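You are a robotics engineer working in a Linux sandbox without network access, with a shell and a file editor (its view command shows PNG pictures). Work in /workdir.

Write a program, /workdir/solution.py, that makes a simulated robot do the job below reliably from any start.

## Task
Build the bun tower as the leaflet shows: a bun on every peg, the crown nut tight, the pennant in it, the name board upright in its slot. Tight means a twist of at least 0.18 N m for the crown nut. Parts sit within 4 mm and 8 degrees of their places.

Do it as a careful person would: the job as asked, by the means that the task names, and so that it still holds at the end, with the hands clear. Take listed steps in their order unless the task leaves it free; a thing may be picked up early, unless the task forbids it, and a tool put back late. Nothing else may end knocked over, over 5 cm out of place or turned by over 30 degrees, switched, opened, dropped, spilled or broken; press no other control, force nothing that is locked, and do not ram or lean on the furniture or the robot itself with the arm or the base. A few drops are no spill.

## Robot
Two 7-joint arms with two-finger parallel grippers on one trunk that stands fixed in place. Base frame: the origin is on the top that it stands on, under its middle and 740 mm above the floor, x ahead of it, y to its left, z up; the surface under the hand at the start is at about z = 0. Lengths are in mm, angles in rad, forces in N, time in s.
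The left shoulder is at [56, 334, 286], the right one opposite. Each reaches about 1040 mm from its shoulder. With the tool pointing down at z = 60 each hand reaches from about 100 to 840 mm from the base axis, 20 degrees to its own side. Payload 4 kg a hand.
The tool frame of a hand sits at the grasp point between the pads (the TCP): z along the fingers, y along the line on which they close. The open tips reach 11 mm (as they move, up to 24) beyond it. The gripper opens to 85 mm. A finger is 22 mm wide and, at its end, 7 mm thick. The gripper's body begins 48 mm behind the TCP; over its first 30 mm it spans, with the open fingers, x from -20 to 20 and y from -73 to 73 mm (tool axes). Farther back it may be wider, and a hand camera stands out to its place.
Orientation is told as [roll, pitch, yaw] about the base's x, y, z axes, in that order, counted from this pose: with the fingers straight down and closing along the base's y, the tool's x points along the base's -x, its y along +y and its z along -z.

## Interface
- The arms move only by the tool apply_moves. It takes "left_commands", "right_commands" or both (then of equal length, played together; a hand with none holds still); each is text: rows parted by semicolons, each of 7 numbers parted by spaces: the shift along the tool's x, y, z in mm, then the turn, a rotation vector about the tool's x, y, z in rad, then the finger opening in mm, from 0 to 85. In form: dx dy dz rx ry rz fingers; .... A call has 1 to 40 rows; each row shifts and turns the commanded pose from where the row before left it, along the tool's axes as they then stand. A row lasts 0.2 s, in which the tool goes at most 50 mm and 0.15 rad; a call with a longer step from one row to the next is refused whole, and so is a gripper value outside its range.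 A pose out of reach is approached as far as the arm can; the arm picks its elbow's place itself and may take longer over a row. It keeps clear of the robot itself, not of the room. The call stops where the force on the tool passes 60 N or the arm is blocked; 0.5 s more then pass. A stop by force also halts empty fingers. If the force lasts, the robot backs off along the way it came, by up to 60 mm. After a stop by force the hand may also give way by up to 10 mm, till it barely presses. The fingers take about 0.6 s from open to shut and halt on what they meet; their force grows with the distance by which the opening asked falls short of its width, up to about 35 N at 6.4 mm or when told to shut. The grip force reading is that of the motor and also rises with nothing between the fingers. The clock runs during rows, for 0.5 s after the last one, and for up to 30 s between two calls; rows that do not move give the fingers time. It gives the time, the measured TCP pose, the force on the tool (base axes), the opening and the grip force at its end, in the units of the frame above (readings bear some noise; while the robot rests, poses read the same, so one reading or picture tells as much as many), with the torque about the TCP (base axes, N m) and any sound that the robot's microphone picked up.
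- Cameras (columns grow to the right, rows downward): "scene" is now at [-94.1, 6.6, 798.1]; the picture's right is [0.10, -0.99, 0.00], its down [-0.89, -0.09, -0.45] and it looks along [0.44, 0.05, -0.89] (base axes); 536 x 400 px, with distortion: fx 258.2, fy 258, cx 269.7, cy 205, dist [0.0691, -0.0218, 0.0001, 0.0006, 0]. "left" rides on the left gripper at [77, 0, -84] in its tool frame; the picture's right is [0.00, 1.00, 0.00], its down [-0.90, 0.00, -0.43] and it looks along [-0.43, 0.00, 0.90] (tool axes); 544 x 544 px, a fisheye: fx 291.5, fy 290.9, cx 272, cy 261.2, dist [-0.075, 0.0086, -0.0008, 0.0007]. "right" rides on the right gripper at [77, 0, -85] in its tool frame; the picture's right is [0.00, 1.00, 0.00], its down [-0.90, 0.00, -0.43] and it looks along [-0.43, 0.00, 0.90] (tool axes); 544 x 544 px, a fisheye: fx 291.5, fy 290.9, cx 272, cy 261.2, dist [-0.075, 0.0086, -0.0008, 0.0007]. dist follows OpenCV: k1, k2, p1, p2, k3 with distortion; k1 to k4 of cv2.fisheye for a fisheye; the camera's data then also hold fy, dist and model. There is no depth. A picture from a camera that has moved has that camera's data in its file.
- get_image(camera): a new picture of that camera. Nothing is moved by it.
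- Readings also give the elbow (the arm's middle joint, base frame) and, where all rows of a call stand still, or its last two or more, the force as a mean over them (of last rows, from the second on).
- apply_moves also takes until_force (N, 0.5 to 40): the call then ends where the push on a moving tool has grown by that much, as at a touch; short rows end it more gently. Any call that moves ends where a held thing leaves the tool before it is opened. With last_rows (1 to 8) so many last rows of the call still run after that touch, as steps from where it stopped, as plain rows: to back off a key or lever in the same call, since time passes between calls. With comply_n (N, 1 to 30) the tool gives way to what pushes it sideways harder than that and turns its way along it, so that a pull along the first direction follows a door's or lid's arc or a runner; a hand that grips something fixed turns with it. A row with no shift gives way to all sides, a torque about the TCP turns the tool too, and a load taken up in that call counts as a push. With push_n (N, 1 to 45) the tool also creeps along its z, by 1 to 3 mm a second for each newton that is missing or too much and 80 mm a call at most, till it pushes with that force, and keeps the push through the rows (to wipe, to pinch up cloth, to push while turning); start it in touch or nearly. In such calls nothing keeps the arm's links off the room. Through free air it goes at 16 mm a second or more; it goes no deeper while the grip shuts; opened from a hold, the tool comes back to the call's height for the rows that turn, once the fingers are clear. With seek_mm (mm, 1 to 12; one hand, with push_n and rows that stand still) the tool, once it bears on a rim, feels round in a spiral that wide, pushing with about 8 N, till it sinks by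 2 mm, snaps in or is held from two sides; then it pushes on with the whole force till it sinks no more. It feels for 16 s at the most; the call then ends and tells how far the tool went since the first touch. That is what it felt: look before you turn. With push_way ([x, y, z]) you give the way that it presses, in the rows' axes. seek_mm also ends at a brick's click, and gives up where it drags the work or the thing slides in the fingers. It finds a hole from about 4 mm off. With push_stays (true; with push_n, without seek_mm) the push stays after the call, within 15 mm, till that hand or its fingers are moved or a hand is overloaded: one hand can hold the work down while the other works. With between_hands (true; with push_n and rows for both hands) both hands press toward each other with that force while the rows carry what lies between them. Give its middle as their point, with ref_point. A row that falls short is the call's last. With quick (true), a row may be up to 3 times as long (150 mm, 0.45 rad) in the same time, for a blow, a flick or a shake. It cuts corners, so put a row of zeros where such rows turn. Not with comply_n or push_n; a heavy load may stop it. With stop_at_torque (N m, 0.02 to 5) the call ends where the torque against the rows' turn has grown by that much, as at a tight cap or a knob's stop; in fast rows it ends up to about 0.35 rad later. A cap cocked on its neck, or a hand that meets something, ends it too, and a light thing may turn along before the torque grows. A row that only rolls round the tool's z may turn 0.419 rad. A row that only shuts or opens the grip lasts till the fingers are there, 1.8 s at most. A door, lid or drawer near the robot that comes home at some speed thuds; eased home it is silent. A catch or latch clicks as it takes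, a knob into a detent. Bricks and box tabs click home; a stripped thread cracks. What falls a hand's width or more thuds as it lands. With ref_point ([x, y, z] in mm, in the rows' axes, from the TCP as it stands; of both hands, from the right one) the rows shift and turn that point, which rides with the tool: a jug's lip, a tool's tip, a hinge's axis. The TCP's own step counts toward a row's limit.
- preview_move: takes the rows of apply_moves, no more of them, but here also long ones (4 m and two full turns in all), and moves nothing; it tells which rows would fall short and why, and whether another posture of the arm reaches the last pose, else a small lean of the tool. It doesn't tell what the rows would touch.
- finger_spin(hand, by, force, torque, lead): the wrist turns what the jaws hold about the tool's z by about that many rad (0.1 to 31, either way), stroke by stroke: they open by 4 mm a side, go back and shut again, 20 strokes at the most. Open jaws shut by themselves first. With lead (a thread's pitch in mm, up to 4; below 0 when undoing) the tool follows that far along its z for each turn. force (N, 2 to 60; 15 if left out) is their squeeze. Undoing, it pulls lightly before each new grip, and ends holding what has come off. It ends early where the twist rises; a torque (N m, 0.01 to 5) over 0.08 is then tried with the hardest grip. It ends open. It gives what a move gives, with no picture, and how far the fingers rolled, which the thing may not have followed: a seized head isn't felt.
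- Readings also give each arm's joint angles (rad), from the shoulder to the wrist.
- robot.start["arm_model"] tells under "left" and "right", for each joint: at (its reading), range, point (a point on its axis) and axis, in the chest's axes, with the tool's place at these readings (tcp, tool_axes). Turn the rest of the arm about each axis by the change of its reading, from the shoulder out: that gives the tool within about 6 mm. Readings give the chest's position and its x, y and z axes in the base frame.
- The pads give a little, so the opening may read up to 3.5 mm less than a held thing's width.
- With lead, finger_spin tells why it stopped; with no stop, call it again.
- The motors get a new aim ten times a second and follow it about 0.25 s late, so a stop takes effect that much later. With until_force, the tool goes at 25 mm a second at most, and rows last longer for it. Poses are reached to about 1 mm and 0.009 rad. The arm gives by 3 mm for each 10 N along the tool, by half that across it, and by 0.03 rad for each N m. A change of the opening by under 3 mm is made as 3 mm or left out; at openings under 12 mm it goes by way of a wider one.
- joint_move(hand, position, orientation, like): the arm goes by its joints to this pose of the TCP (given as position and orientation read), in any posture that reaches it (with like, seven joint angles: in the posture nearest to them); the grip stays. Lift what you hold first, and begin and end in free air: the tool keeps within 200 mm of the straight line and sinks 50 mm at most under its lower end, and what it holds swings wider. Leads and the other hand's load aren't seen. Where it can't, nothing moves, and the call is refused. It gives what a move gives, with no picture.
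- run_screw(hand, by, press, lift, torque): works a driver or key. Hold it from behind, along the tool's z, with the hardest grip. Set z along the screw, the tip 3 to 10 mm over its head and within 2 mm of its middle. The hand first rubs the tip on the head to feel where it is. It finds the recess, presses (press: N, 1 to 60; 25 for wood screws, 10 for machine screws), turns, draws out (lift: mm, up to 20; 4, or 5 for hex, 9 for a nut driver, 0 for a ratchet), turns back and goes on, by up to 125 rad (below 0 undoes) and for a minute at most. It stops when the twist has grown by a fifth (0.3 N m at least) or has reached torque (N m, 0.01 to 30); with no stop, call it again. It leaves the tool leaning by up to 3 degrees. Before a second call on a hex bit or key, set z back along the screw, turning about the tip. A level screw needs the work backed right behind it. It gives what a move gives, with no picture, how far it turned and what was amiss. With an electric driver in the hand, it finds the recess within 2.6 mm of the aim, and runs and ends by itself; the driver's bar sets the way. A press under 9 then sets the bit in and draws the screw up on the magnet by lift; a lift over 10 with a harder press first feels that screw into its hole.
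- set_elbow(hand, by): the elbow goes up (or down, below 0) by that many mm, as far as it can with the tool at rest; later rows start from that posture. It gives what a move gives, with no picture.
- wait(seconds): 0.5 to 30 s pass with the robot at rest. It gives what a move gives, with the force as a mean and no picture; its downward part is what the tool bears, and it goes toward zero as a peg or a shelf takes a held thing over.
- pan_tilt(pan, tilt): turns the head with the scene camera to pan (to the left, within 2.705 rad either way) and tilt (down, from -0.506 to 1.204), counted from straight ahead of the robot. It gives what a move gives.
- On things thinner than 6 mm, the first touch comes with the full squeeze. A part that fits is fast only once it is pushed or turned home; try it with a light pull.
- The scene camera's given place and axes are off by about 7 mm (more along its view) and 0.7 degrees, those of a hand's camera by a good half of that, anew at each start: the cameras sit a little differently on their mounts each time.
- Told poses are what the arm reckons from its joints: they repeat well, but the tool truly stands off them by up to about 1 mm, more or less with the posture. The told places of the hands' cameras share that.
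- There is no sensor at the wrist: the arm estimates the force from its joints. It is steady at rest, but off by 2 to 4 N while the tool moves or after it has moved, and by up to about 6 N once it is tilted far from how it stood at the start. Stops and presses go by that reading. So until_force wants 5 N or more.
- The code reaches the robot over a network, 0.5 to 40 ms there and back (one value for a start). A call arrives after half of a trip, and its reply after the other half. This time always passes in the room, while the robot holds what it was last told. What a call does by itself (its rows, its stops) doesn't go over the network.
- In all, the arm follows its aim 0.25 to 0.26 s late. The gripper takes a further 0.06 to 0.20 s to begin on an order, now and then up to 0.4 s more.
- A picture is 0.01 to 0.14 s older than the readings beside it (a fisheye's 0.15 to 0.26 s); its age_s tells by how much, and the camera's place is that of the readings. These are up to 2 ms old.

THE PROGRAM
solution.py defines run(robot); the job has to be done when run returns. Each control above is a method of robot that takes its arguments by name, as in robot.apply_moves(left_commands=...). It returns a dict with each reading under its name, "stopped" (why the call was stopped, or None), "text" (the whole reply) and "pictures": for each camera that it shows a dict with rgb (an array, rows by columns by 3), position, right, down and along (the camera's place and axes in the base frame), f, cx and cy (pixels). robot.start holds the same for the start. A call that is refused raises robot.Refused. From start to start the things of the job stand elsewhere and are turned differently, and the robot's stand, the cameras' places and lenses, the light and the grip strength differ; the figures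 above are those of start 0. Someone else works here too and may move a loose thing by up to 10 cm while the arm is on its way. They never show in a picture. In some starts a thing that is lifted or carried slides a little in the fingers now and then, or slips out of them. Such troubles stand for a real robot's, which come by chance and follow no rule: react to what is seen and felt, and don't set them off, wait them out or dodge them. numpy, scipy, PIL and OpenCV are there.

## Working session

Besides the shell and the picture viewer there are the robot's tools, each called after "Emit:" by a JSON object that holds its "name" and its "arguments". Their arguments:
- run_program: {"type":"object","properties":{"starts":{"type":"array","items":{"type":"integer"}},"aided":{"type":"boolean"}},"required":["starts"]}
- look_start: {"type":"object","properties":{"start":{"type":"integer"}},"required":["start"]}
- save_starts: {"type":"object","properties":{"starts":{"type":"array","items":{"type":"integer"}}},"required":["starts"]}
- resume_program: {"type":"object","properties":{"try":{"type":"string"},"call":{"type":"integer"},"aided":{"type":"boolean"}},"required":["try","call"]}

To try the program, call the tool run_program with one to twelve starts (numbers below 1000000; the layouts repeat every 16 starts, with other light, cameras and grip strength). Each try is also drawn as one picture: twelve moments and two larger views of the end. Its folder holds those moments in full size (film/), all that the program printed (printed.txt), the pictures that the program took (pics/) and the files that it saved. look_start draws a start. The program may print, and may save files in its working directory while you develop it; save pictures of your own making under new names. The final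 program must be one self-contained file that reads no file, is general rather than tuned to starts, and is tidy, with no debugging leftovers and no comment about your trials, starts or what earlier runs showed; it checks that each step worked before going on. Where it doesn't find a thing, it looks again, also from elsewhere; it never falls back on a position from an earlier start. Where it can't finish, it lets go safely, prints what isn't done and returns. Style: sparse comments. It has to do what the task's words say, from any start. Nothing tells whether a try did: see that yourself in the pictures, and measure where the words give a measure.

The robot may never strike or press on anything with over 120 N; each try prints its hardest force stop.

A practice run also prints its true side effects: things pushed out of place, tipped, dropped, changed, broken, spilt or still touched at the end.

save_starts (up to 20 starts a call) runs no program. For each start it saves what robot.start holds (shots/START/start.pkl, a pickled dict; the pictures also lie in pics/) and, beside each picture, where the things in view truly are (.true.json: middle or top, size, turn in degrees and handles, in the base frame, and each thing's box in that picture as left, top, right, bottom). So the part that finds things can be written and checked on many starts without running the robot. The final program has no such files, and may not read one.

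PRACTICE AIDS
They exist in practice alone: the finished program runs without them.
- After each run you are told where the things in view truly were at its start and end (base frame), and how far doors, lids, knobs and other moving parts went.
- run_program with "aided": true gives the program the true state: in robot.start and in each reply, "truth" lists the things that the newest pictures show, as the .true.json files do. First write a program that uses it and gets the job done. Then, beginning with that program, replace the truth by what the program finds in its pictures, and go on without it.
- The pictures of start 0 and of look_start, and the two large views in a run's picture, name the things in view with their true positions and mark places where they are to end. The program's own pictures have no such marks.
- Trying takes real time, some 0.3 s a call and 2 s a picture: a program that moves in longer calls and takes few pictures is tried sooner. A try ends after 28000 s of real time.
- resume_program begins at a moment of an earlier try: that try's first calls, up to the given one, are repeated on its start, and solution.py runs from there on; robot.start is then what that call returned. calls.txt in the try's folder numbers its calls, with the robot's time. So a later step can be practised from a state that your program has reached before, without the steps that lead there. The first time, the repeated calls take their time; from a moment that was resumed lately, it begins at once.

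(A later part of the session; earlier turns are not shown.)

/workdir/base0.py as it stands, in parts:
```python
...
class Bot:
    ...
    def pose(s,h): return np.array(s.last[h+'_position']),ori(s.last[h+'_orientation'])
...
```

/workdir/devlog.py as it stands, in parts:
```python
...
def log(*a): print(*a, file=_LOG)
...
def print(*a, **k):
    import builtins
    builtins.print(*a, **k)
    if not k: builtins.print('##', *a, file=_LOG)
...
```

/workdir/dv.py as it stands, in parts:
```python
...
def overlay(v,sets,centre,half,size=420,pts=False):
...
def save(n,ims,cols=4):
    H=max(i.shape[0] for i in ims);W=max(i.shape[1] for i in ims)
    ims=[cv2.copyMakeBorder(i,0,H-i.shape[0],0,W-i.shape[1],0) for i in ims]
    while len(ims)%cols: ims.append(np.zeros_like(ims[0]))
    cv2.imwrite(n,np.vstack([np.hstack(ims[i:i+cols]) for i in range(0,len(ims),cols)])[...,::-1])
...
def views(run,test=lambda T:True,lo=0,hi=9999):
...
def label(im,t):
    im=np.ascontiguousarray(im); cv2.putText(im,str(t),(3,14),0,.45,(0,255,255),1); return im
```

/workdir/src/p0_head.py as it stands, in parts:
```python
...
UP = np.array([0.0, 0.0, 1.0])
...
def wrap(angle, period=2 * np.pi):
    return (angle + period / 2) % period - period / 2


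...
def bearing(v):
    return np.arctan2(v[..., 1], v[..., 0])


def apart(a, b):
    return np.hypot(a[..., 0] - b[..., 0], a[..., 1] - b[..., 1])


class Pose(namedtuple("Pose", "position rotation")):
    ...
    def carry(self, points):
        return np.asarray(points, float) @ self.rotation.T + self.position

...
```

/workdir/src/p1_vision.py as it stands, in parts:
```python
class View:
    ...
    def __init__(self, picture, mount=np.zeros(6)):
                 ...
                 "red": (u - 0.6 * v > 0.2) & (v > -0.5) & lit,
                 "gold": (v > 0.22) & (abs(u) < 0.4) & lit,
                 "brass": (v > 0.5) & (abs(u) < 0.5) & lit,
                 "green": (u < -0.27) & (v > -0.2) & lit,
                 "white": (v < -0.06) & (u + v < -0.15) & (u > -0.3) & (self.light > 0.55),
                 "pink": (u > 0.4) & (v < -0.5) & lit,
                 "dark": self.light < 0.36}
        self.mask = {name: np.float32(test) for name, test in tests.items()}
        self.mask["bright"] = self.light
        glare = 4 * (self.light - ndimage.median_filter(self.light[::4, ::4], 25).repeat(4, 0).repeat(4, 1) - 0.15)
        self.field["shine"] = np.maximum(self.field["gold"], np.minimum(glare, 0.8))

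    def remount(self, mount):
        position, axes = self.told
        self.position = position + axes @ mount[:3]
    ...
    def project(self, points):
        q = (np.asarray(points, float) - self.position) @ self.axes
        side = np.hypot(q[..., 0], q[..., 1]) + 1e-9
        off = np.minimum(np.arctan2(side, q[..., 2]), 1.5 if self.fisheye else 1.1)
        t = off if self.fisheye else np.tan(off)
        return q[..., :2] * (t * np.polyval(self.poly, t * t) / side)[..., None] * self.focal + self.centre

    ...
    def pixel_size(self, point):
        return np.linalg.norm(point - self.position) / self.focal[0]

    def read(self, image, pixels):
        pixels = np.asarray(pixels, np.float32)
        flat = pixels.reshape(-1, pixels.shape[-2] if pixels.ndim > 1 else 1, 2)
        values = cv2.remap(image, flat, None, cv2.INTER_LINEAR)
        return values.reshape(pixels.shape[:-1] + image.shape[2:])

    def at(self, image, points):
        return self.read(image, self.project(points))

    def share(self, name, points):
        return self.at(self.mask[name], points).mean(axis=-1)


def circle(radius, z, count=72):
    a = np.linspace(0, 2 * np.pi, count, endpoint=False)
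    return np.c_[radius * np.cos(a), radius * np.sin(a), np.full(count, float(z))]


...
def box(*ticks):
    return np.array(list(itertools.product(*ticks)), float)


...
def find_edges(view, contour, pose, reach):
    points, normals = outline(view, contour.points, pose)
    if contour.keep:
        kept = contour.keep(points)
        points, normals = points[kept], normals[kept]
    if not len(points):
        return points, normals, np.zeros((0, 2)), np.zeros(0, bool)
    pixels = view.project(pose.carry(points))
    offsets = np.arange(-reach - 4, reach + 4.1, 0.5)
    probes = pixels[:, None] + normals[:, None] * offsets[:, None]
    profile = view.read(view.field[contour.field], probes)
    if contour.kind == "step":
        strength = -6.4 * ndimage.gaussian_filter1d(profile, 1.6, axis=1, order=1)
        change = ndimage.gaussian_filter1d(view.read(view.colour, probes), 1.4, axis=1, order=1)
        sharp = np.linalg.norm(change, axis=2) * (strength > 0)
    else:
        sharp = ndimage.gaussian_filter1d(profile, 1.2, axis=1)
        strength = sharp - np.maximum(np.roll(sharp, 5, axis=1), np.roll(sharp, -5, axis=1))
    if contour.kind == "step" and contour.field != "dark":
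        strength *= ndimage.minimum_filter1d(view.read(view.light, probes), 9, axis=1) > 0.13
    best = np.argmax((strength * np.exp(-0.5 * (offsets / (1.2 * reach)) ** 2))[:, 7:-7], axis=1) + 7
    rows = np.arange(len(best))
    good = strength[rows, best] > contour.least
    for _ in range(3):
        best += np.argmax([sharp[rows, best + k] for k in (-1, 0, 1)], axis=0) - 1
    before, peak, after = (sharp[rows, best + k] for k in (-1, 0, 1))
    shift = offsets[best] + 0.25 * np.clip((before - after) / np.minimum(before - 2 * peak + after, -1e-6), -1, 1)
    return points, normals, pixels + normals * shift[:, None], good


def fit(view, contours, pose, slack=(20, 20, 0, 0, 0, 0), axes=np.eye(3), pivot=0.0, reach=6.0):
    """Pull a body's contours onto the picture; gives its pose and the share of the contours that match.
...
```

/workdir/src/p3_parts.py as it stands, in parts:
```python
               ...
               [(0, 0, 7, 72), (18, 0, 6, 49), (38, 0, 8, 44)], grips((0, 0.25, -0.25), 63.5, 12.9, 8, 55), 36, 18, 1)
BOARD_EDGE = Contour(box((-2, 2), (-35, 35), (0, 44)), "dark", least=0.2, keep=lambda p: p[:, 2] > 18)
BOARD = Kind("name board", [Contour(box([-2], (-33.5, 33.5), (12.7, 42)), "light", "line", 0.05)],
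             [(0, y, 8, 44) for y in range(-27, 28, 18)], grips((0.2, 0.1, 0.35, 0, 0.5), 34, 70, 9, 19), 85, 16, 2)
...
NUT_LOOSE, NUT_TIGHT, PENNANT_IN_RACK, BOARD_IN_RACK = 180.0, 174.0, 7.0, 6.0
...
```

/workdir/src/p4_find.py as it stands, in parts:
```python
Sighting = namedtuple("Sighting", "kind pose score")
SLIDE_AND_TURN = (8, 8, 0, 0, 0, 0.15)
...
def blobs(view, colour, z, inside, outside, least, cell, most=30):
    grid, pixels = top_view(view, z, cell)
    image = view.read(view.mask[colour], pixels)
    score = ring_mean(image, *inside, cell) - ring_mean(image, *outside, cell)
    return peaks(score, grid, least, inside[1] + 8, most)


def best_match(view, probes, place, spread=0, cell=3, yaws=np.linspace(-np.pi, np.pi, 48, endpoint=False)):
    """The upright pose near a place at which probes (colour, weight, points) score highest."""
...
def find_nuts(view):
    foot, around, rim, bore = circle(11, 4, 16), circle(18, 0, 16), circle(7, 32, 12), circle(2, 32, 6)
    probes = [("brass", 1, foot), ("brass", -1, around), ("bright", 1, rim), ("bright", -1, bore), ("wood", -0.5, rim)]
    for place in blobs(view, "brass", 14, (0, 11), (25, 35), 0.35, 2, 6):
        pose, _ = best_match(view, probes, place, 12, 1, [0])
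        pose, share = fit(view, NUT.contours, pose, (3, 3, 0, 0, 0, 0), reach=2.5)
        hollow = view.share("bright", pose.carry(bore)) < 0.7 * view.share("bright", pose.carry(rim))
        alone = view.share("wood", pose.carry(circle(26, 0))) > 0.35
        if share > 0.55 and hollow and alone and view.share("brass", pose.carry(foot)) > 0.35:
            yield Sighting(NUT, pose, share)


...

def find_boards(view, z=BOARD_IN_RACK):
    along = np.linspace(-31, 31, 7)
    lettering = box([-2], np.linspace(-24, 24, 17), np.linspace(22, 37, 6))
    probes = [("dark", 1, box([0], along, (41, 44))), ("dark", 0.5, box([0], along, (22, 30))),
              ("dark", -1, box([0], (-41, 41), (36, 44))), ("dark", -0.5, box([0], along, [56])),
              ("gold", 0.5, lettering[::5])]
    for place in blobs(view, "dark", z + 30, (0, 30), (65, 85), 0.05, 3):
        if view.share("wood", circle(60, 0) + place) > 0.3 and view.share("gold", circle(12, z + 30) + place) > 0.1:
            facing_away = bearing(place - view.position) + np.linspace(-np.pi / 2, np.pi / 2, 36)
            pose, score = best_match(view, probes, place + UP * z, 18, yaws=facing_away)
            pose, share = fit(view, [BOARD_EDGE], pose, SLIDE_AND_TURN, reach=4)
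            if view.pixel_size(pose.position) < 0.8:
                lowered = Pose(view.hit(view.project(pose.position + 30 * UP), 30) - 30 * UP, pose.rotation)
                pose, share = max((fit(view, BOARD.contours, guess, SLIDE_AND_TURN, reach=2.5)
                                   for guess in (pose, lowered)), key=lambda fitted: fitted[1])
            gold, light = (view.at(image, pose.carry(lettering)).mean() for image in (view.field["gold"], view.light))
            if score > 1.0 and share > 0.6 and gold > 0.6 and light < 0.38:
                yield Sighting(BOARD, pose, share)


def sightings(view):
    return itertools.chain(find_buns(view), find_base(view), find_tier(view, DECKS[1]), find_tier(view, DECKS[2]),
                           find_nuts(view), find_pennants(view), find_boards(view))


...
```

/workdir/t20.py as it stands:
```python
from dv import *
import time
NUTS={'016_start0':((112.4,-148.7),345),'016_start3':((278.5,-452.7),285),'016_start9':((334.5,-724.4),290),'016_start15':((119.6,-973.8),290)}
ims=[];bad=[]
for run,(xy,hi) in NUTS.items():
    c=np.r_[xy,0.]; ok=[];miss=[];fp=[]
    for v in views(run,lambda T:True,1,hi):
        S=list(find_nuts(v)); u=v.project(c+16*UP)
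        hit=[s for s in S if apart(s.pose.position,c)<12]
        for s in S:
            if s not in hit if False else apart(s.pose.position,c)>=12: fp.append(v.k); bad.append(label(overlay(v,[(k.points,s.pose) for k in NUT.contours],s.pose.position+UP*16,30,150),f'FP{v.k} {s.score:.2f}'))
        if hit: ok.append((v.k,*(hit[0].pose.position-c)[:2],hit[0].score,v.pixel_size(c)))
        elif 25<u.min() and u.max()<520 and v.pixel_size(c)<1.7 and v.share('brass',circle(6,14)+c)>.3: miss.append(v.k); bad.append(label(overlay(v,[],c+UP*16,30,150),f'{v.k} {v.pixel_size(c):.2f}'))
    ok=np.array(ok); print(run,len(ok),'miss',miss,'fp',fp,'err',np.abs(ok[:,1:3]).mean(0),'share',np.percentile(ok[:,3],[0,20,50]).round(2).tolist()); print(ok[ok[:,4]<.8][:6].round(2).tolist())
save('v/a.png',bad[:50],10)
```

View /workdir/v/a.png

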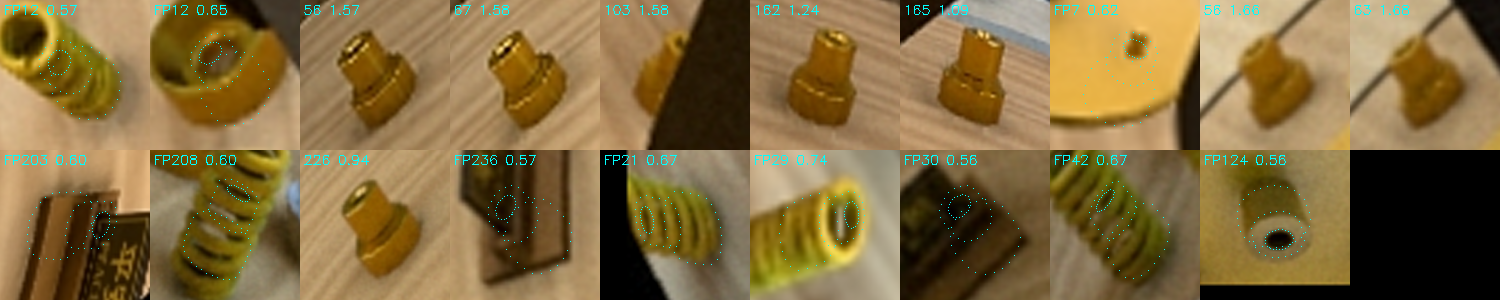

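```bash
cd /workdir && python3 - <<'E'
p='src/p4_find.py'; s=open(p).read()
s=s.replace('''        alone = view.share("wood", pose.carry(circle(26, 0))) > 0.35
        if share > 0.55 and hollow and alone and view.share("brass", pose.carry(foot)) > 0.35:
''','''        alone = view.share("wood", pose.carry(circle(26, 0))) > 0.35 and view.share("brass", pose.carry(around)) < 0.4
        warm = view.share("brass", pose.carry(foot)) > 0.35 and view.at(view.field["red"], pose.carry(foot)).mean() > -0.06
        if share > 0.66 and hollow and alone and warm:
''')
open(p,'w').write(s)
E
python3 t20.py | grep 016; grep -n "take name" -A12 runs/016_start9/log.txt | cut -c1-170 | sed -n 1,45p
```

```text
016_start0 29 miss [56, 67, 103, 162, 165] fp [] err [0.3 0.3] share [0.7, 0.82, 0.86]
016_start3 8 miss [56, 63, 226] fp [] err [1.2 0.9] share [0.7, 0.74, 0.78]
016_start9 5 miss [] fp [21] err [0.3 0.5] share [0.76, 0.77, 0.78]
016_start15 6 miss [] fp [] err [0.5 1.4] share [0.7, 0.83, 0.85]
382:take name board [ 379.6 -451.8    6. ] right 0.2 -0.43 12.6
383-  882 r [ 393.5 -458.2  115.4] err [-1.9  0.1  0.1] [-5  6  1] F [ 1.4 -0.8 -0.2] g 85.2 q 0.8 1.1 0.5  
384-  look r [ 0.3 -1.6  5.8  5.6 -1.1  9.2] nam(377.1,-462.6) 0
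385-  886 r [ 378.4 -463.2   46.8] err [-2.2 -0.   0.5] [-5  7 -3] F [-0.3  0.4 -1.6] g 85.2 q 0.7 0.9 0.6  
386-  888 r [ 378.4 -463.2   46.8] err [-2.   0.1  0.7] [-3  6 -2] F [-0.7  0.3 -1.4] g 70.0 q 0.7 0.9 0.6  
387-  889 r [ 378.4 -463.2  106.8] err [-1.5 -0.   1.1] [-3  6 -2] F [-1.   0.1 -0.8] g 70.0 q 0.8 1.0 0.5  
388-  896 r [ 359.6 -139.    71.5] err [-0.6  0.1 -0.7] [-4  2 -2] F [-0.2 -0.6  0.1] g 70.0 q 0.3 0.7 0.9  
389-  898 r [ 359.6 -139.    37.5] err [-0.8 -0.2  2.3] [-4  2 -2] F [-0.2  0.7  1.1] g 70.0 q 0.3 0.6 0.9  stopped in row 11 (right hand): TOUCH
390-  900 r [ 358.8 -139.2   39.8] err [ 0.   0.  -0.1] [0 0 0] F [0.1 0.6 0.6] g 85.2 q 0.3 0.6 0.9  
391-  902 r [ 358.8 -124.7  108.3] err [0.2 0.2 0.3] [0 0 0] F [-0.1  0.1 -2.2] g 85.2 q 0.3 0.8 0.9  
392-  look r [ 0.3 -1.6  5.8  5.6 -1.1  9.2]  0
393-## name board: it was set down to be taken another way
394-  905 r [ 359.1 -140.3  220. ] err [ 0.3 -0.4  0.3] [-2  3  4] F [-0.8 -0.3 -0.4] g 85.2 q 0.5 1.0 0.2  
--
433:take name board [ 376. -464.    6.] right 0.2 -0.42 12.4
434-  1013 r [ 389.9 -470.3  115.4] err [-0.2 -0.6 -0.1] [ 0 -1  0] F [ 0.3 -1.6 -2. ] g 85.2 q 1.0 1.1 0.6  
435-  look r [ 0.3 -1.6  5.8  5.6 -1.1  9.2]  0
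436-## name board: it is not where it was
437:take name board [ 357.2 -141.5    6. ] left 0.2 1.58 1.7
438-  1018 r [ 161.6 -696.2  360. ] err [-0.3 -1.1 -1.1] [ 3  4 -4] F [ 1.4  0.8 -0.6] g 85.2 q 1.2 1.5 1.3  
439-  1026 l [ 357.1 -126.2  115.4] err [ 0.3 -0.4  0.4] [-1 -2  3] F [-0.9  0.5  1.7] g 84.8 q -0.1 0.7 -2.4  
440-  look l [ -0.2  -0.  -15.6   2.   -0.7   3.9]  0
441-## name board: it is not where it was
442-  1035 l [ 48.9 709.8 360. ] err [-1.9 -1.1 -3. ] [-4 -1  3] F [-0.6 -0.2  0.6] g 84.8 q 0.5 1.5 1.1  
443-  1040 r [ 357.2 -141.5  226. ] err [-1.2 -1.  -0.6] [2 1 2] F [-0.5  0.5  0.6] g 85.2 q 0.6 1.0 0.2  
444-  look r [ 0.3 -1.6  5.8  5.6 -1.1  9.2]  0
445-  1045 r [ 357.2 -141.5  226. ] err [-0.4 -0.3 -0.2] [3 1 1] F [ 0.2  0.9 -0.5] g 85.2 q 0.3 1.0 2.2  
446-  look r [ 0.3 -1.6  5.8  5.6 -1.1  9.2]  0
447-  1052 r [ 161.6 -696.2  360. ] err [ 0.4 -1.2 -0.9] [4 1 3] F [-0.1  0.5 -1.2] g 85.2 q 1.3 1.5 1.3  
448-  1061 l [ 357.2 -141.5  226. ] err [-0.9  0.4  0.2] [-2 -4 -3] F [ 0.4 -0.8  0.8] g 84.8 q -0.4 1.3 0.4  
449-  look l [ -0.2  -0.  -15.6   2.   -0.7   3.9] nam(362.1,-141.0) 0
450:take name board [ 362.1 -141.     6. ] left 0.2 1.65 2.1
451-  1068 l [ 360.9 -125.8  115.4] err [-1.2  1.   0.6] [3 2 1] F [-1.6 -1.6  1.2] g 84.8 q 0.3 0.7 -2.3  
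452-  look l [ -0.2  -0.  -15.6   2.   -0.7   3.9]  0
453-## name board: it is not where it was
454-  1077 l [ 48.9 709.8 360. ] err [-0.4  0.5  0.5] [-3  1  4] F [-0.1 -0.4  0.4] g 84.8 q 0.7 1.5 1.1  
455-  1082 r [ 362.1 -141.   226. ] err [-0.9 -0.9  0.1] [6 4 5] F [ 1.1 -0.3  0.5] g 85.2 q 0.7 1.0 0.2  
456-  look r [ 0.3 -1.6  5.8  5.6 -1.1  9.2]  0
457-  1087 r [ 362.1 -141.   226. ] err [-1.  -0.8 -0.2] [ 2 -3  1] F [-0.1 -0.6 -0.7] g 85.2 q 0.4 1.0 2.2  
458-  look r [ 0.3 -1.6  5.8  5.6 -1.1  9.2]  0
459-  1094 r [ 161.6 -696.2  360. ] err [ 0.4 -1.4 -1.2] [ 2 -1  1] F [ 1.6 -0.8 -0.5] g 85.2 q 1.3 1.5 1.4  
460-  1103 l [ 362.1 -141.   226. ] err [ 0.8 -0.   0.8] [-2  2  1] F [0.  0.1 0.5] g 84.8 q -0.2 1.3 0.5  
461-  look l [ -0.2  -0.  -15.6   2.   -0.7   3.9] nam(359.2,-141.2) 0
462:take name board [ 359.2 -141.2    6. ] left 0.2 1.65 2.1
463-  1110 l [ 357.9 -125.9  115.4] err [0.7 0.2 0.7] [-1  0  3] F [-1.5 -0.8  1.1] g 84.8 q 0.5 0.8 -2.1  
```

```bash
cd /workdir && cat > t21.py <<'E'
from dv import *
ims=[]
for run,c,lo,hi,r in (('016_start9',(377,-463,6),300,400,150),('016_start9',(359,-141,0),340,600,260),('016_start15',(250,-760,6),300,600,150),('016_start3',(418,-235,6),280,600,150)):
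    c=np.array(c,float)
    L=list(views(run,lambda T:np.linalg.norm(T.position-c)<r,lo,hi))[:6]
    for v in L: ims.append(label(overlay(v,[],c+UP*25,55,250),f'{v.k} {v.pixel_size(c):.2f}'))
    while len(ims)%6: ims.append(np.zeros((250,250,3),np.uint8))
save('v/a.png',ims,6)
E
python3 t21.py
```

```text
(no output)
```

View /workdir/v/a.png

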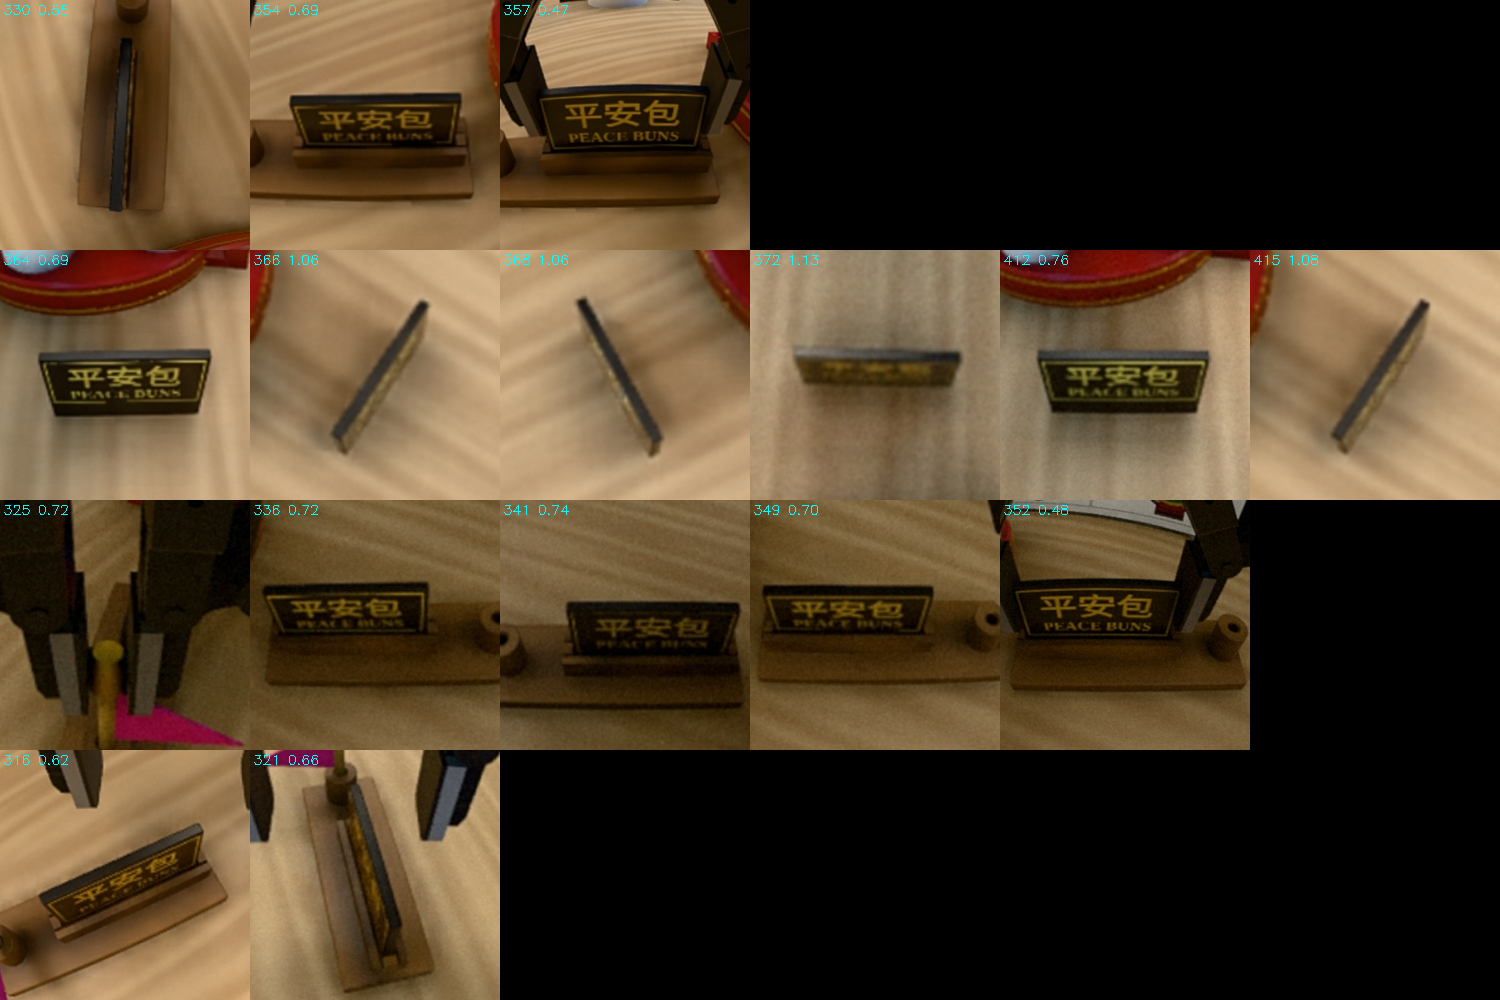

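```bash
cd /workdir && grep -h -B3 -A3 "held thing left" runs/01[56]_start*/log.txt | cut -c1-220; grep -c "held thing left" runs/0*/log.txt
```

```text
  185 r [216.9 108.6  25.7] err [ 0.  -0.1  0.1] [-3  3  7] F [ 1.  -1.8 -0.2] g 44.8 q 0.2 0.6 0.3  
  186 r [216.9 108.6  85.7] err [0.3 0.2 0.5] [-1  2  7] F [-0.7 -1.4 -1.5] g 44.8 q 0.2 0.8 0.2  
install bun 2 [338.8  21.5  24. ]
  189 r [338.4  21.4 106.8] err [0.8 1.  0.7] [2 0 6] F [ 0.3 -2.   1.3] g 6.1 q -0.2 0.8 1.7  stopped in row 14 (right hand): the held thing left the tool; the commanded pose is now the measured one
## bun: the right arm stopped on its way
  190 r [339.2  22.4 107.5] err [-0.1 -0.3 -0.3] [-2  1 -2] F [ 0.8 -2.5  1.6] g 0.0 q -0.2 0.8 1.7  
  192 r [339.2  22.4 107.5] err [-0.1 -0.3 -0.4] [-2  1 -2] F [ 0.8 -2.5  1.5] g 60.4 q -0.2 0.8 1.7  
--
  look l [-1.6  5.6  0.4 -1.8  6.9 -5.2] cro(112.7,-148.6) 1
  867 l [ 112.7 -148.6   26.5] err [-0.3  0.6 -0.7] [ 1 -2 -6] F [-1.1 -0.3 -0.1] g 50.2 q 0.2 0.7 0.0  
  868 l [ 112.7 -148.6   26.5] err [-0.3  0.6 -0.9] [ 1 -2 -6] F [-1.1 -0.2 -0.1] g 25.8 q 0.2 0.7 0.0  
  870 l [ 112.7 -148.6   86.5] err [-0.2  0.5 -0.2] [ 1 -2 -6] F [-0.8 -1.9 -0.7] g 0.0 q 0.2 0.8 0.0  stopped in row 5 (left hand): the held thing left the tool; the commanded pose is now the measured one
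## crown nut: it did not come up
  871 l [ 112.5 -148.1   86.3] err [0.  0.  0.1] [0 0 0] F [-0.7 -1.3 -0.9] g 0.0 q 0.2 0.8 0.0  
  872 l [ 112.5 -148.1   86.3] err [0. 0. 0.] [0 0 0] F [-0.5 -1.3 -0.9] g 60.0 q 0.2 0.8 0.0  
--
  look r [ 1.3  1.   5.1 -7.4 -0.8  1.5]  9
  216 r [  36.4 -582.9   26.6] err [ 0.3 -0.7  0.5] [-4  1  1] F [-0.2 -1.   1.5] g 61.7 q 0.4 0.5 0.7  
  218 r [  36.4 -582.9   26.6] err [ 0.3 -0.8  0.7] [-4  1  1] F [-0.1 -0.9  1.4] g 45.5 q 0.4 0.5 0.7  
  220 r [  36.4 -582.9   86.6] err [-0.3 -0.9  0. ] [-9  0  1] F [ 0.  -0.6  0.9] g 5.0 q 0.6 0.7 0.6  stopped in row 5 (right hand): the held thing left the tool; the commanded pose is now the measured one
## bun: it did not come up
  221 r [  36.1 -583.8   86.6] err [ 0.1 -0.1  0. ] [2 1 0] F [-0.1  0.   1. ] g 0.0 q 0.6 0.7 0.6  
  222 r [  36.1 -583.8   86.6] err [ 0.   0.  -0.1] [2 1 0] F [-0.2  0.1  0.9] g 60.4 q 0.6 0.7 0.6  
runs/005_start0/log.txt:0
runs/006_start0/log.txt:0
runs/007_start0/log.txt:0
runs/008_start0/log.txt:0
runs/009_start0/log.txt:0
runs/010_start0/log.txt:0
runs/011_start0/log.txt:0
runs/012_start0/log.txt:0
runs/013_start0/log.txt:0
runs/014_start15/log.txt:0
runs/014_start3/log.txt:0
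runs/014_start6/log.txt:0
runs/014_start9/log.txt:0
runs/015_start0/log.txt:0
runs/015_start9/log.txt:0
runs/016_start0/log.txt:2
runs/016_start15/log.txt:1
runs/016_start3/log.txt:0
runs/016_start9/log.txt:0
```

```bash
cd /workdir && grep -h "nam(" runs/016_start0/log.txt | sed 's/.*nam/nam/' | cut -c1-20 | tr '\n' ' '; echo; grep -h "nam(" runs/016_start15/log.txt | sed 's/.*nam/nam/' | cut -c1-20 | tr '\n' ' '; echo;  grep -h "nam(" runs/016_start3/log.txt | sed 's/.*nam/nam/' | cut -c1-20 | tr '\n' ' '; echo; grep -h "nam(" runs/016_start9/log.txt | sed 's/.*nam/nam/' | cut -c1-20 | tr '\n' ' '
cat > t21.py <<'E'
from dv import *
ims=[]
for run,c,lo,hi,r in (('016_start9',(377,-463,6),0,350,420),('016_start0',(472,-200,6),0,600,420),('016_start15',(250,-750,6),0,320,420),('016_start3',(418,-235,6),0,310,420)):
    c=np.array(c,float)
    L=[v for v in views(run,lambda T:np.linalg.norm(T.position-c)<r,lo,hi) if 20<v.project(c).min() and v.project(c).max()<520]
    L.sort(key=lambda v:v.pixel_size(c))
    for v in [L[int(i)] for i in np.linspace(0,len(L)-1,8)]: ims.append(label(overlay(v,[],c+UP*25,60,190),f'{v.k} {v.pixel_size(c):.2f}'))
save('v/a.png',ims,8)
E
python3 t21.py
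```

```text
nam(463.5,-194.4) 12 nam(471.8,-203.4) 12 nam(473.3,-190.8) 12 nam(473.8,-189.3) 12 nam(471.5,-190.1) 11 nam(471.1,-188.9) 9 nam(470.3,-188.6) 5 nam(574.6,-32.2) 4 nam(470.4,-187.5) 1 nam(470.4,-187.5) 1 nam(470.4,-187.5) cr nam(470.4,-187.5) 1 nam(470.4,-187.5) cr nam(470.4,-187.5) 1 nam(470.4,-187.5) cr nam(470.4,-187.5) 1 nam(470.4,-187.5) cr nam(470.4,-187.5) 1 nam(470.4,-187.5) cr nam(470.4,-187.5) 1 nam(470.4,-187.5) cr nam(470.4,-187.5) 1 nam(470.4,-187.5) cr nam(470.4,-187.5) 1 nam(470.4,-187.5) cr nam(470.4,-187.5) 1 nam(470.4,-187.5) cr 
nam(243.3,-754.5) wi nam(249.0,-751.6) 11 nam(252.0,-748.4) wi nam(254.4,-750.4) wi nam(249.3,-748.5) 8 nam(249.3,-748.5) 6 nam(249.3,-748.5) 4 nam(249.3,-748.5) 4 nam(249.3,-748.5) 2 nam(246.2,-774.8) 1 nam(270.4,-753.3) 1 nam(252.2,-747.5) 1 nam(252.2,-746.8) 1 
nam(426.1,-241.6) 12 nam(414.3,-241.5) 12 nam(418.2,-234.6) 12 nam(421.0,-239.2) 11 nam(365.3,-223.2) 8 nam(421.4,-239.2) 7 nam(421.4,-239.2) 7 nam(421.4,-239.2) 6 nam(421.4,-239.2) 3 nam(421.5,-237.3) 2 nam(422.0,-236.7) 0 nam(422.0,-236.7) cr nam(422.0,-236.7) 0 nam(422.0,-236.7) 0 nam(422.0,-236.7) 0 nam(418.4,-236.5) 0 nam(416.2,-228.4) cr 
nam(381.4,-463.6) ba nam(376.6,-460.6) wi nam(381.2,-466.0) 9 nam(373.5,-457.5) 7 nam(377.0,-464.7) sm nam(377.0,-464.7) 0 nam(377.0,-464.7) 0 nam(377.0,-464.7) 0 nam(379.6,-451.8) 0 nam(377.1,-462.6) 0 nam(368.9,-480.8) 0 nam(376.0,-464.0) 0 nam(364.1,-143.7) 0 nam(357.2,-141.5) 0 nam(362.1,-141.0) 0 nam(359.2,-141.2) 0 nam(358.7,-141.0) 0 nam(364.1,-491.2) 0 nam(363.8,-143.8) 0 nam(357.5,-141.3) 0 nam(363.3,-493.5) 0 nam(364.4,-143.4) 0 nam(358.5,-141.8) 0 
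```

View /workdir/v/a.png

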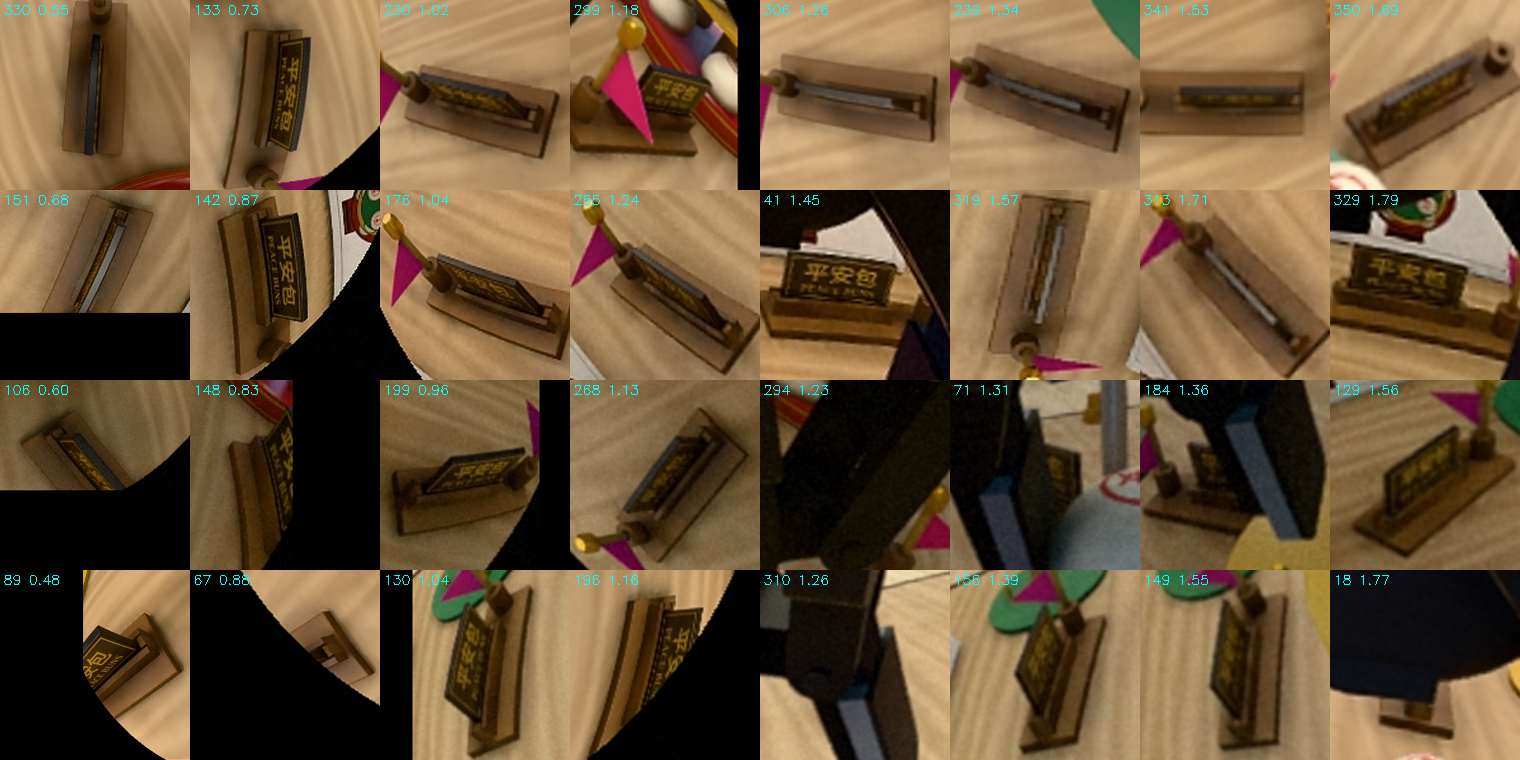

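```bash
cd /workdir && python3 - <<'E'
p='src/p4_find.py'; s=open(p).read()
a=s.index('def find_boards'); b=s.index('def sightings')
s=s[:a]+'''def find_boards(view):
    along, up = np.linspace(-31, 31, 7), (24, 32, 40)
    face, lettering = box([-2], along, up + (43,)), box([-2], np.linspace(-22, 22, 15), np.linspace(24, 37, 5))
    sides = [box([0], [-39], up), box([0], [39], up), box([2], along, [49])]
    probes = [("plain", -3, face), ("olive", 1, lettering[::4])] + [("plain", 1, side) for side in sides]
    for place in blobs(view, "olive", 33, (0, 12), (48, 60), 0.2, 2.5, 12):
        facing_away = bearing(place - view.position) + np.linspace(-1.35, 1.35, 31)
        pose, _ = best_match(view, probes, place + UP * BOARD_IN_RACK, 18, 2, facing_away)
        if view.share("wood", pose.carry(box((-9, -14), along, [-BOARD_IN_RACK]))) > 0.6:
            pose, _ = best_match(view, probes, place, 18, 2, facing_away)
        contrast = sorted(view.share("plain", pose.carry(side)) - view.share("plain", pose.carry(face)) for side in sides)
        if contrast[0] < 0.15 or contrast[1] < 0.35 or view.share("olive", pose.carry(lettering)) < 0.6:
            continue
        pose, share = fit(view, [BOARD_EDGE], pose, SLIDE_AND_TURN, reach=3)
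        if view.pixel_size(pose.position) < 0.8:
            pose, share = fit(view, BOARD.contours, pose, SLIDE_AND_TURN, reach=2.5)
        if share > 0.6:
            yield Sighting(BOARD, pose, share)


'''+s[b:]
open(p,'w').write(s)
p='src/p1_vision.py'; s=open(p).read()
s=s.replace('''        self.mask["bright"] = self.light
''','''        self.mask["bright"] = self.light
        unlettered = cv2.morphologyEx(self.light, cv2.MORPH_OPEN, np.ones((7, 7), np.uint8))
        self.mask["plain"] = np.log(np.minimum(unlettered, 0.7) + 0.1)
        self.mask["olive"] = np.float32((v > 0.25) & (u < 0.17) & (u > -0.3) & (unlettered < 0.33))
        self.field["matte"] = -self.mask["plain"]
''')
open(p,'w').write(s)
p='src/p3_parts.py'; s=open(p).read()
s=s.replace('(0, 44)), "dark", least=0.2','(0, 44)), "matte", least=0.2')
open(p,'w').write(s)
p='src/p1_vision.py'; s=open(p).read()
s=s.replace('contour.field != "dark"','contour.field not in ("dark", "matte")')
open(p,'w').write(s)
E
cat > t22.py <<'E'
from dv import *
import time,sys
B={'016_start0':[((470.4,-187.5,6),1,200)],'016_start3':[((421.5,-237.3,6),1,330)],'016_start9':[((377,-463,6),1,355),((358.5,-141,0),360,480)],'016_start15':[((252.2,-746.8,6),1,350)]}
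bad=[]
for run,L in B.items():
  for c,lo,hi in L:
    c=np.array(c,float); ok=[];miss=[];fp=[]; t=time.time(); n=0
    for v in views(run,lambda T:True,lo,hi):
        S=list(find_boards(v)); u=v.project(c+30*UP); n+=1
        hit=[s for s in S if apart(s.pose.position,c)<12]
        for s in S:
            if apart(s.pose.position,c)>=12: fp.append(v.k); bad.append(label(overlay(v,[(BOARD_EDGE.points,s.pose)],s.pose.position+UP*25,55,150),f'FP{v.k} {s.score:.2f}'))
        if hit: ok.append((v.k,*(hit[0].pose.position-c),wrap(hit[0].pose.yaw,np.pi),hit[0].score,v.pixel_size(c)))
        elif 40<u.min() and u.max()<500 and v.pixel_size(c)<1.5 and v.share('olive',circle(6,30)+c)>.3: miss.append(v.k); bad.append(label(overlay(v,[],c+UP*25,55,150),f'{v.k} {v.pixel_size(c):.2f}'))
    ok=np.array(ok); print(run,len(ok),'miss',len(miss),'fp',fp,'err',np.abs(ok[:,1:4]).mean(0),'yaw sd %.2f'%ok[:,4].std(),'t %.2f'%((time.time()-t)/n)); print(ok[ok[:,6]<.8][:6].round(2).tolist())
save('v/a.png',bad[:60],10)
E
time python3 t22.py
```

```text
016_start0 2 miss 3 fp [31, 31] err [0.8 1.4 0. ] yaw sd 0.01 t 0.55
[]
016_start3 8 miss 7 fp [32, 32, 229, 229, 236] err [0.9 1.5 0. ] yaw sd 0.01 t 0.54
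[]
016_start9 5 miss 7 fp [34, 239, 306] err [2.6 2.  0. ] yaw sd 0.01 t 0.44
[]
016_start9 13 miss 6 fp [385, 394] err [1.1 3.1 0. ] yaw sd 1.48 t 0.60
[]
016_start15 9 miss 17 fp [] err [1.6 2.  0. ] yaw sd 0.01 t 0.52
[[145.0, -2.72, -1.63, 0.0, 0.29, 0.65, 0.66], [336.0, 0.74, 1.11, 0.0, 0.28, 0.75, 0.73], [349.0, 0.03, 0.03, 0.0, 0.3, 0.66, 0.71]]
real	3m5.897s
user	3m0.531s
sys	0m3.904s
```

View /workdir/v/a.png

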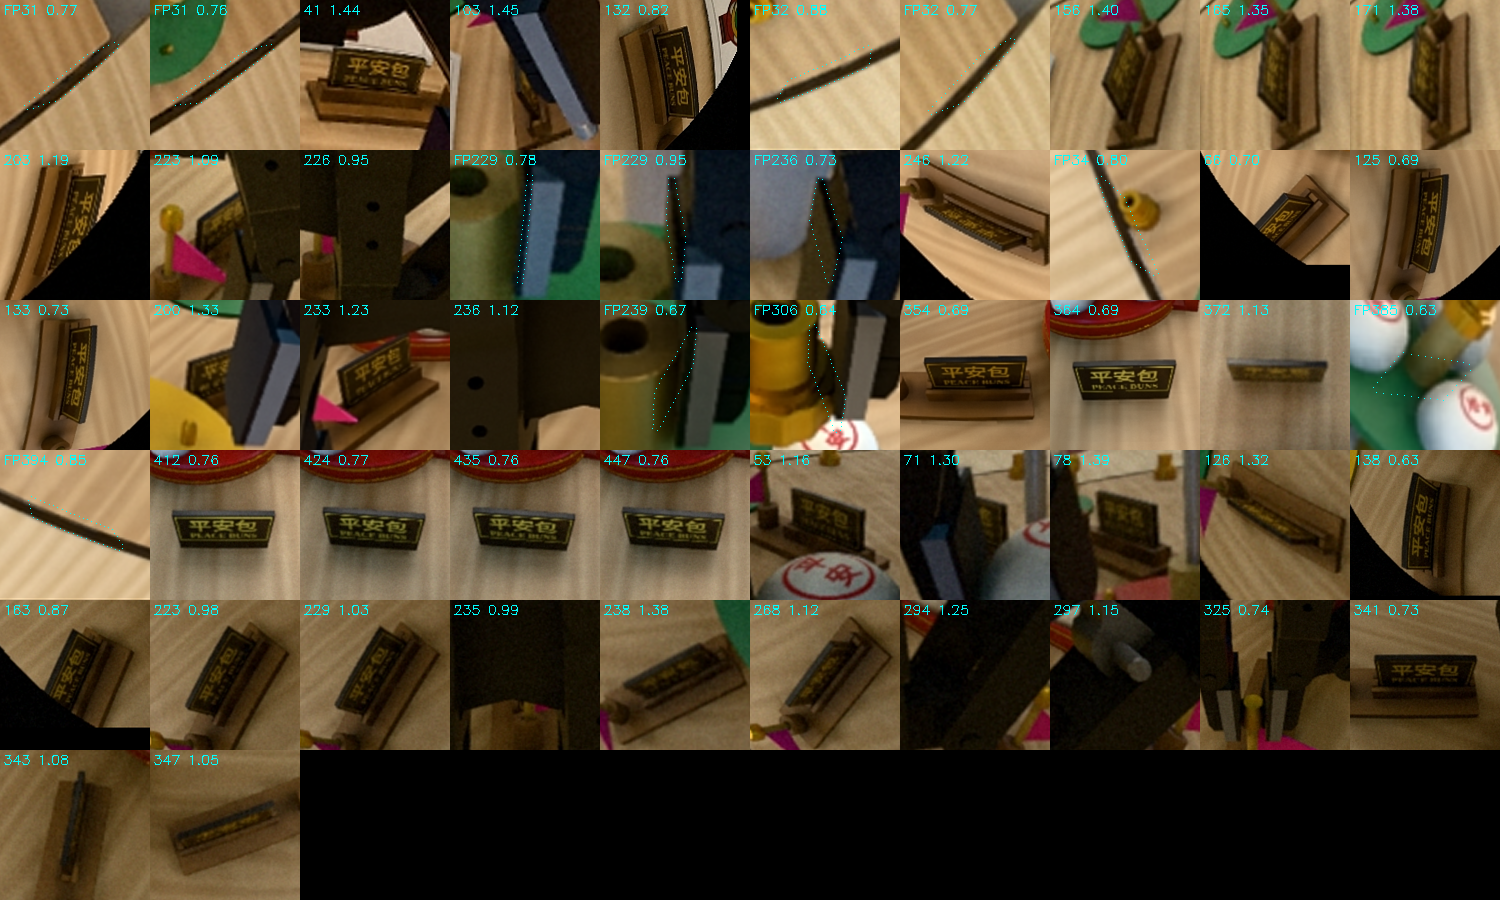

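```bash
cd /workdir && cat > t23.py <<'E'
from dv import *
ims=[]
along, up = np.linspace(-31, 31, 7), (24, 32, 40)
face, lettering = box([-2], along, up + (43,)), box([-2], np.linspace(-22, 22, 15), np.linspace(24, 37, 5))
sides = [box([0], [-39], up), box([0], [39], up), box([2], along, [49])]
probes = [("plain", -3, face), ("olive", 1, lettering[::4])] + [("plain", 1, side) for side in sides]
for run,k,c in (('016_start9',354,(377,-463,6)),('016_start9',364,(358.5,-141,0)),('016_start9',412,(358.5,-141,0)),('016_start15',341,(252,-747,6)),('016_start15',349,(252,-747,6)),('016_start15',223,(252,-747,6))):
    c=np.array(c,float); view=next(views(run,lo=k,hi=k))
    P=[p for p in blobs(view, "olive", 33, (0, 12), (48, 60), 0.2, 2.5, 12) if apart(p,c)<40]
    place=P[0] if P else c*(1,1,0)
    facing_away = bearing(place - view.position) + np.linspace(-1.35, 1.35, 31)
    pose, _ = best_match(view, probes, place + UP * c[2], 18, 2, facing_away)
    con=sorted(view.share("plain", pose.carry(side)) - view.share("plain", pose.carry(face)) for side in sides)
    p1,s1=fit(view, [BOARD_EDGE], pose, SLIDE_AND_TURN, reach=3); p2,s2=fit(view, BOARD.contours, p1, SLIDE_AND_TURN, reach=2.5)
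    print(k,len(P),place,pose.position,np.round(con,2).tolist(),view.share("olive", pose.carry(lettering)),view.share("wood", pose.carry(box((-9, -14), along, [-c[2]]))),p1.position,round(s1,2),p2.position,round(s2,2))
    ims.append(label(overlay(view,[(BOARD_EDGE.points,p1),(BOARD.contours[0].points,p2)],c+UP*25,45,480),k))
save('v/a.png',ims,3)
E
python3 t23.py
```

```text
354 1 [ 378.8 -455.3    0. ] [ 376.8 -463.3    6. ] [0.8399999737739563, 1.1100000143051147, 1.2000000476837158] 0.5580469 0.0 [ 377.  -462.2    6. ] 0.92 [ 377.1 -462.6    6. ] 0.63
364 2 [ 371.4 -132.5    0. ] [ 361.4 -134.5    0. ] [0.9700000286102295, 1.149999976158142, 1.149999976158142] 0.79360676 1.0 [ 360.4 -133.4    0. ] 0.75 [ 361.4 -132.6    0. ] 0.27
412 1 [ 369.1 -132.9    0. ] [ 357.1 -134.9    0. ] [0.8899999856948853, 1.100000023841858, 1.100000023841858] 0.9691276 1.0 [ 360.2 -134.6    0. ] 0.82 [ 366.9 -137.8    0. ] 0.55
341 1 [ 251.5 -758.1    0. ] [ 249.5 -748.1    6. ] [1.350000023841858, 1.3899999856948853, 1.4199999570846558] 0.6074609 0.0 [ 250.  -748.1    6. ] 0.86 [ 250.  -747.6    6. ] 0.39
349 1 [ 253.1 -735.4    0. ] [ 255.1 -745.4    6. ] [0.8199999928474426, 1.0800000429153442, 1.2699999809265137] 0.6359505 0.0 [ 252.8 -746.8    6. ] 0.83 [ 252.2 -746.8    6. ] 0.66
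223 1 [ 239.8 -739.4    0. ] [ 249.8 -749.4    6. ] [1.0399999618530273, 1.1200000047683716, 1.1799999475479126] 0.5712109 0.0 [ 249.1 -750.2    6. ] 1.0 [ 246.7 -751.1    6. ] 0.25
```

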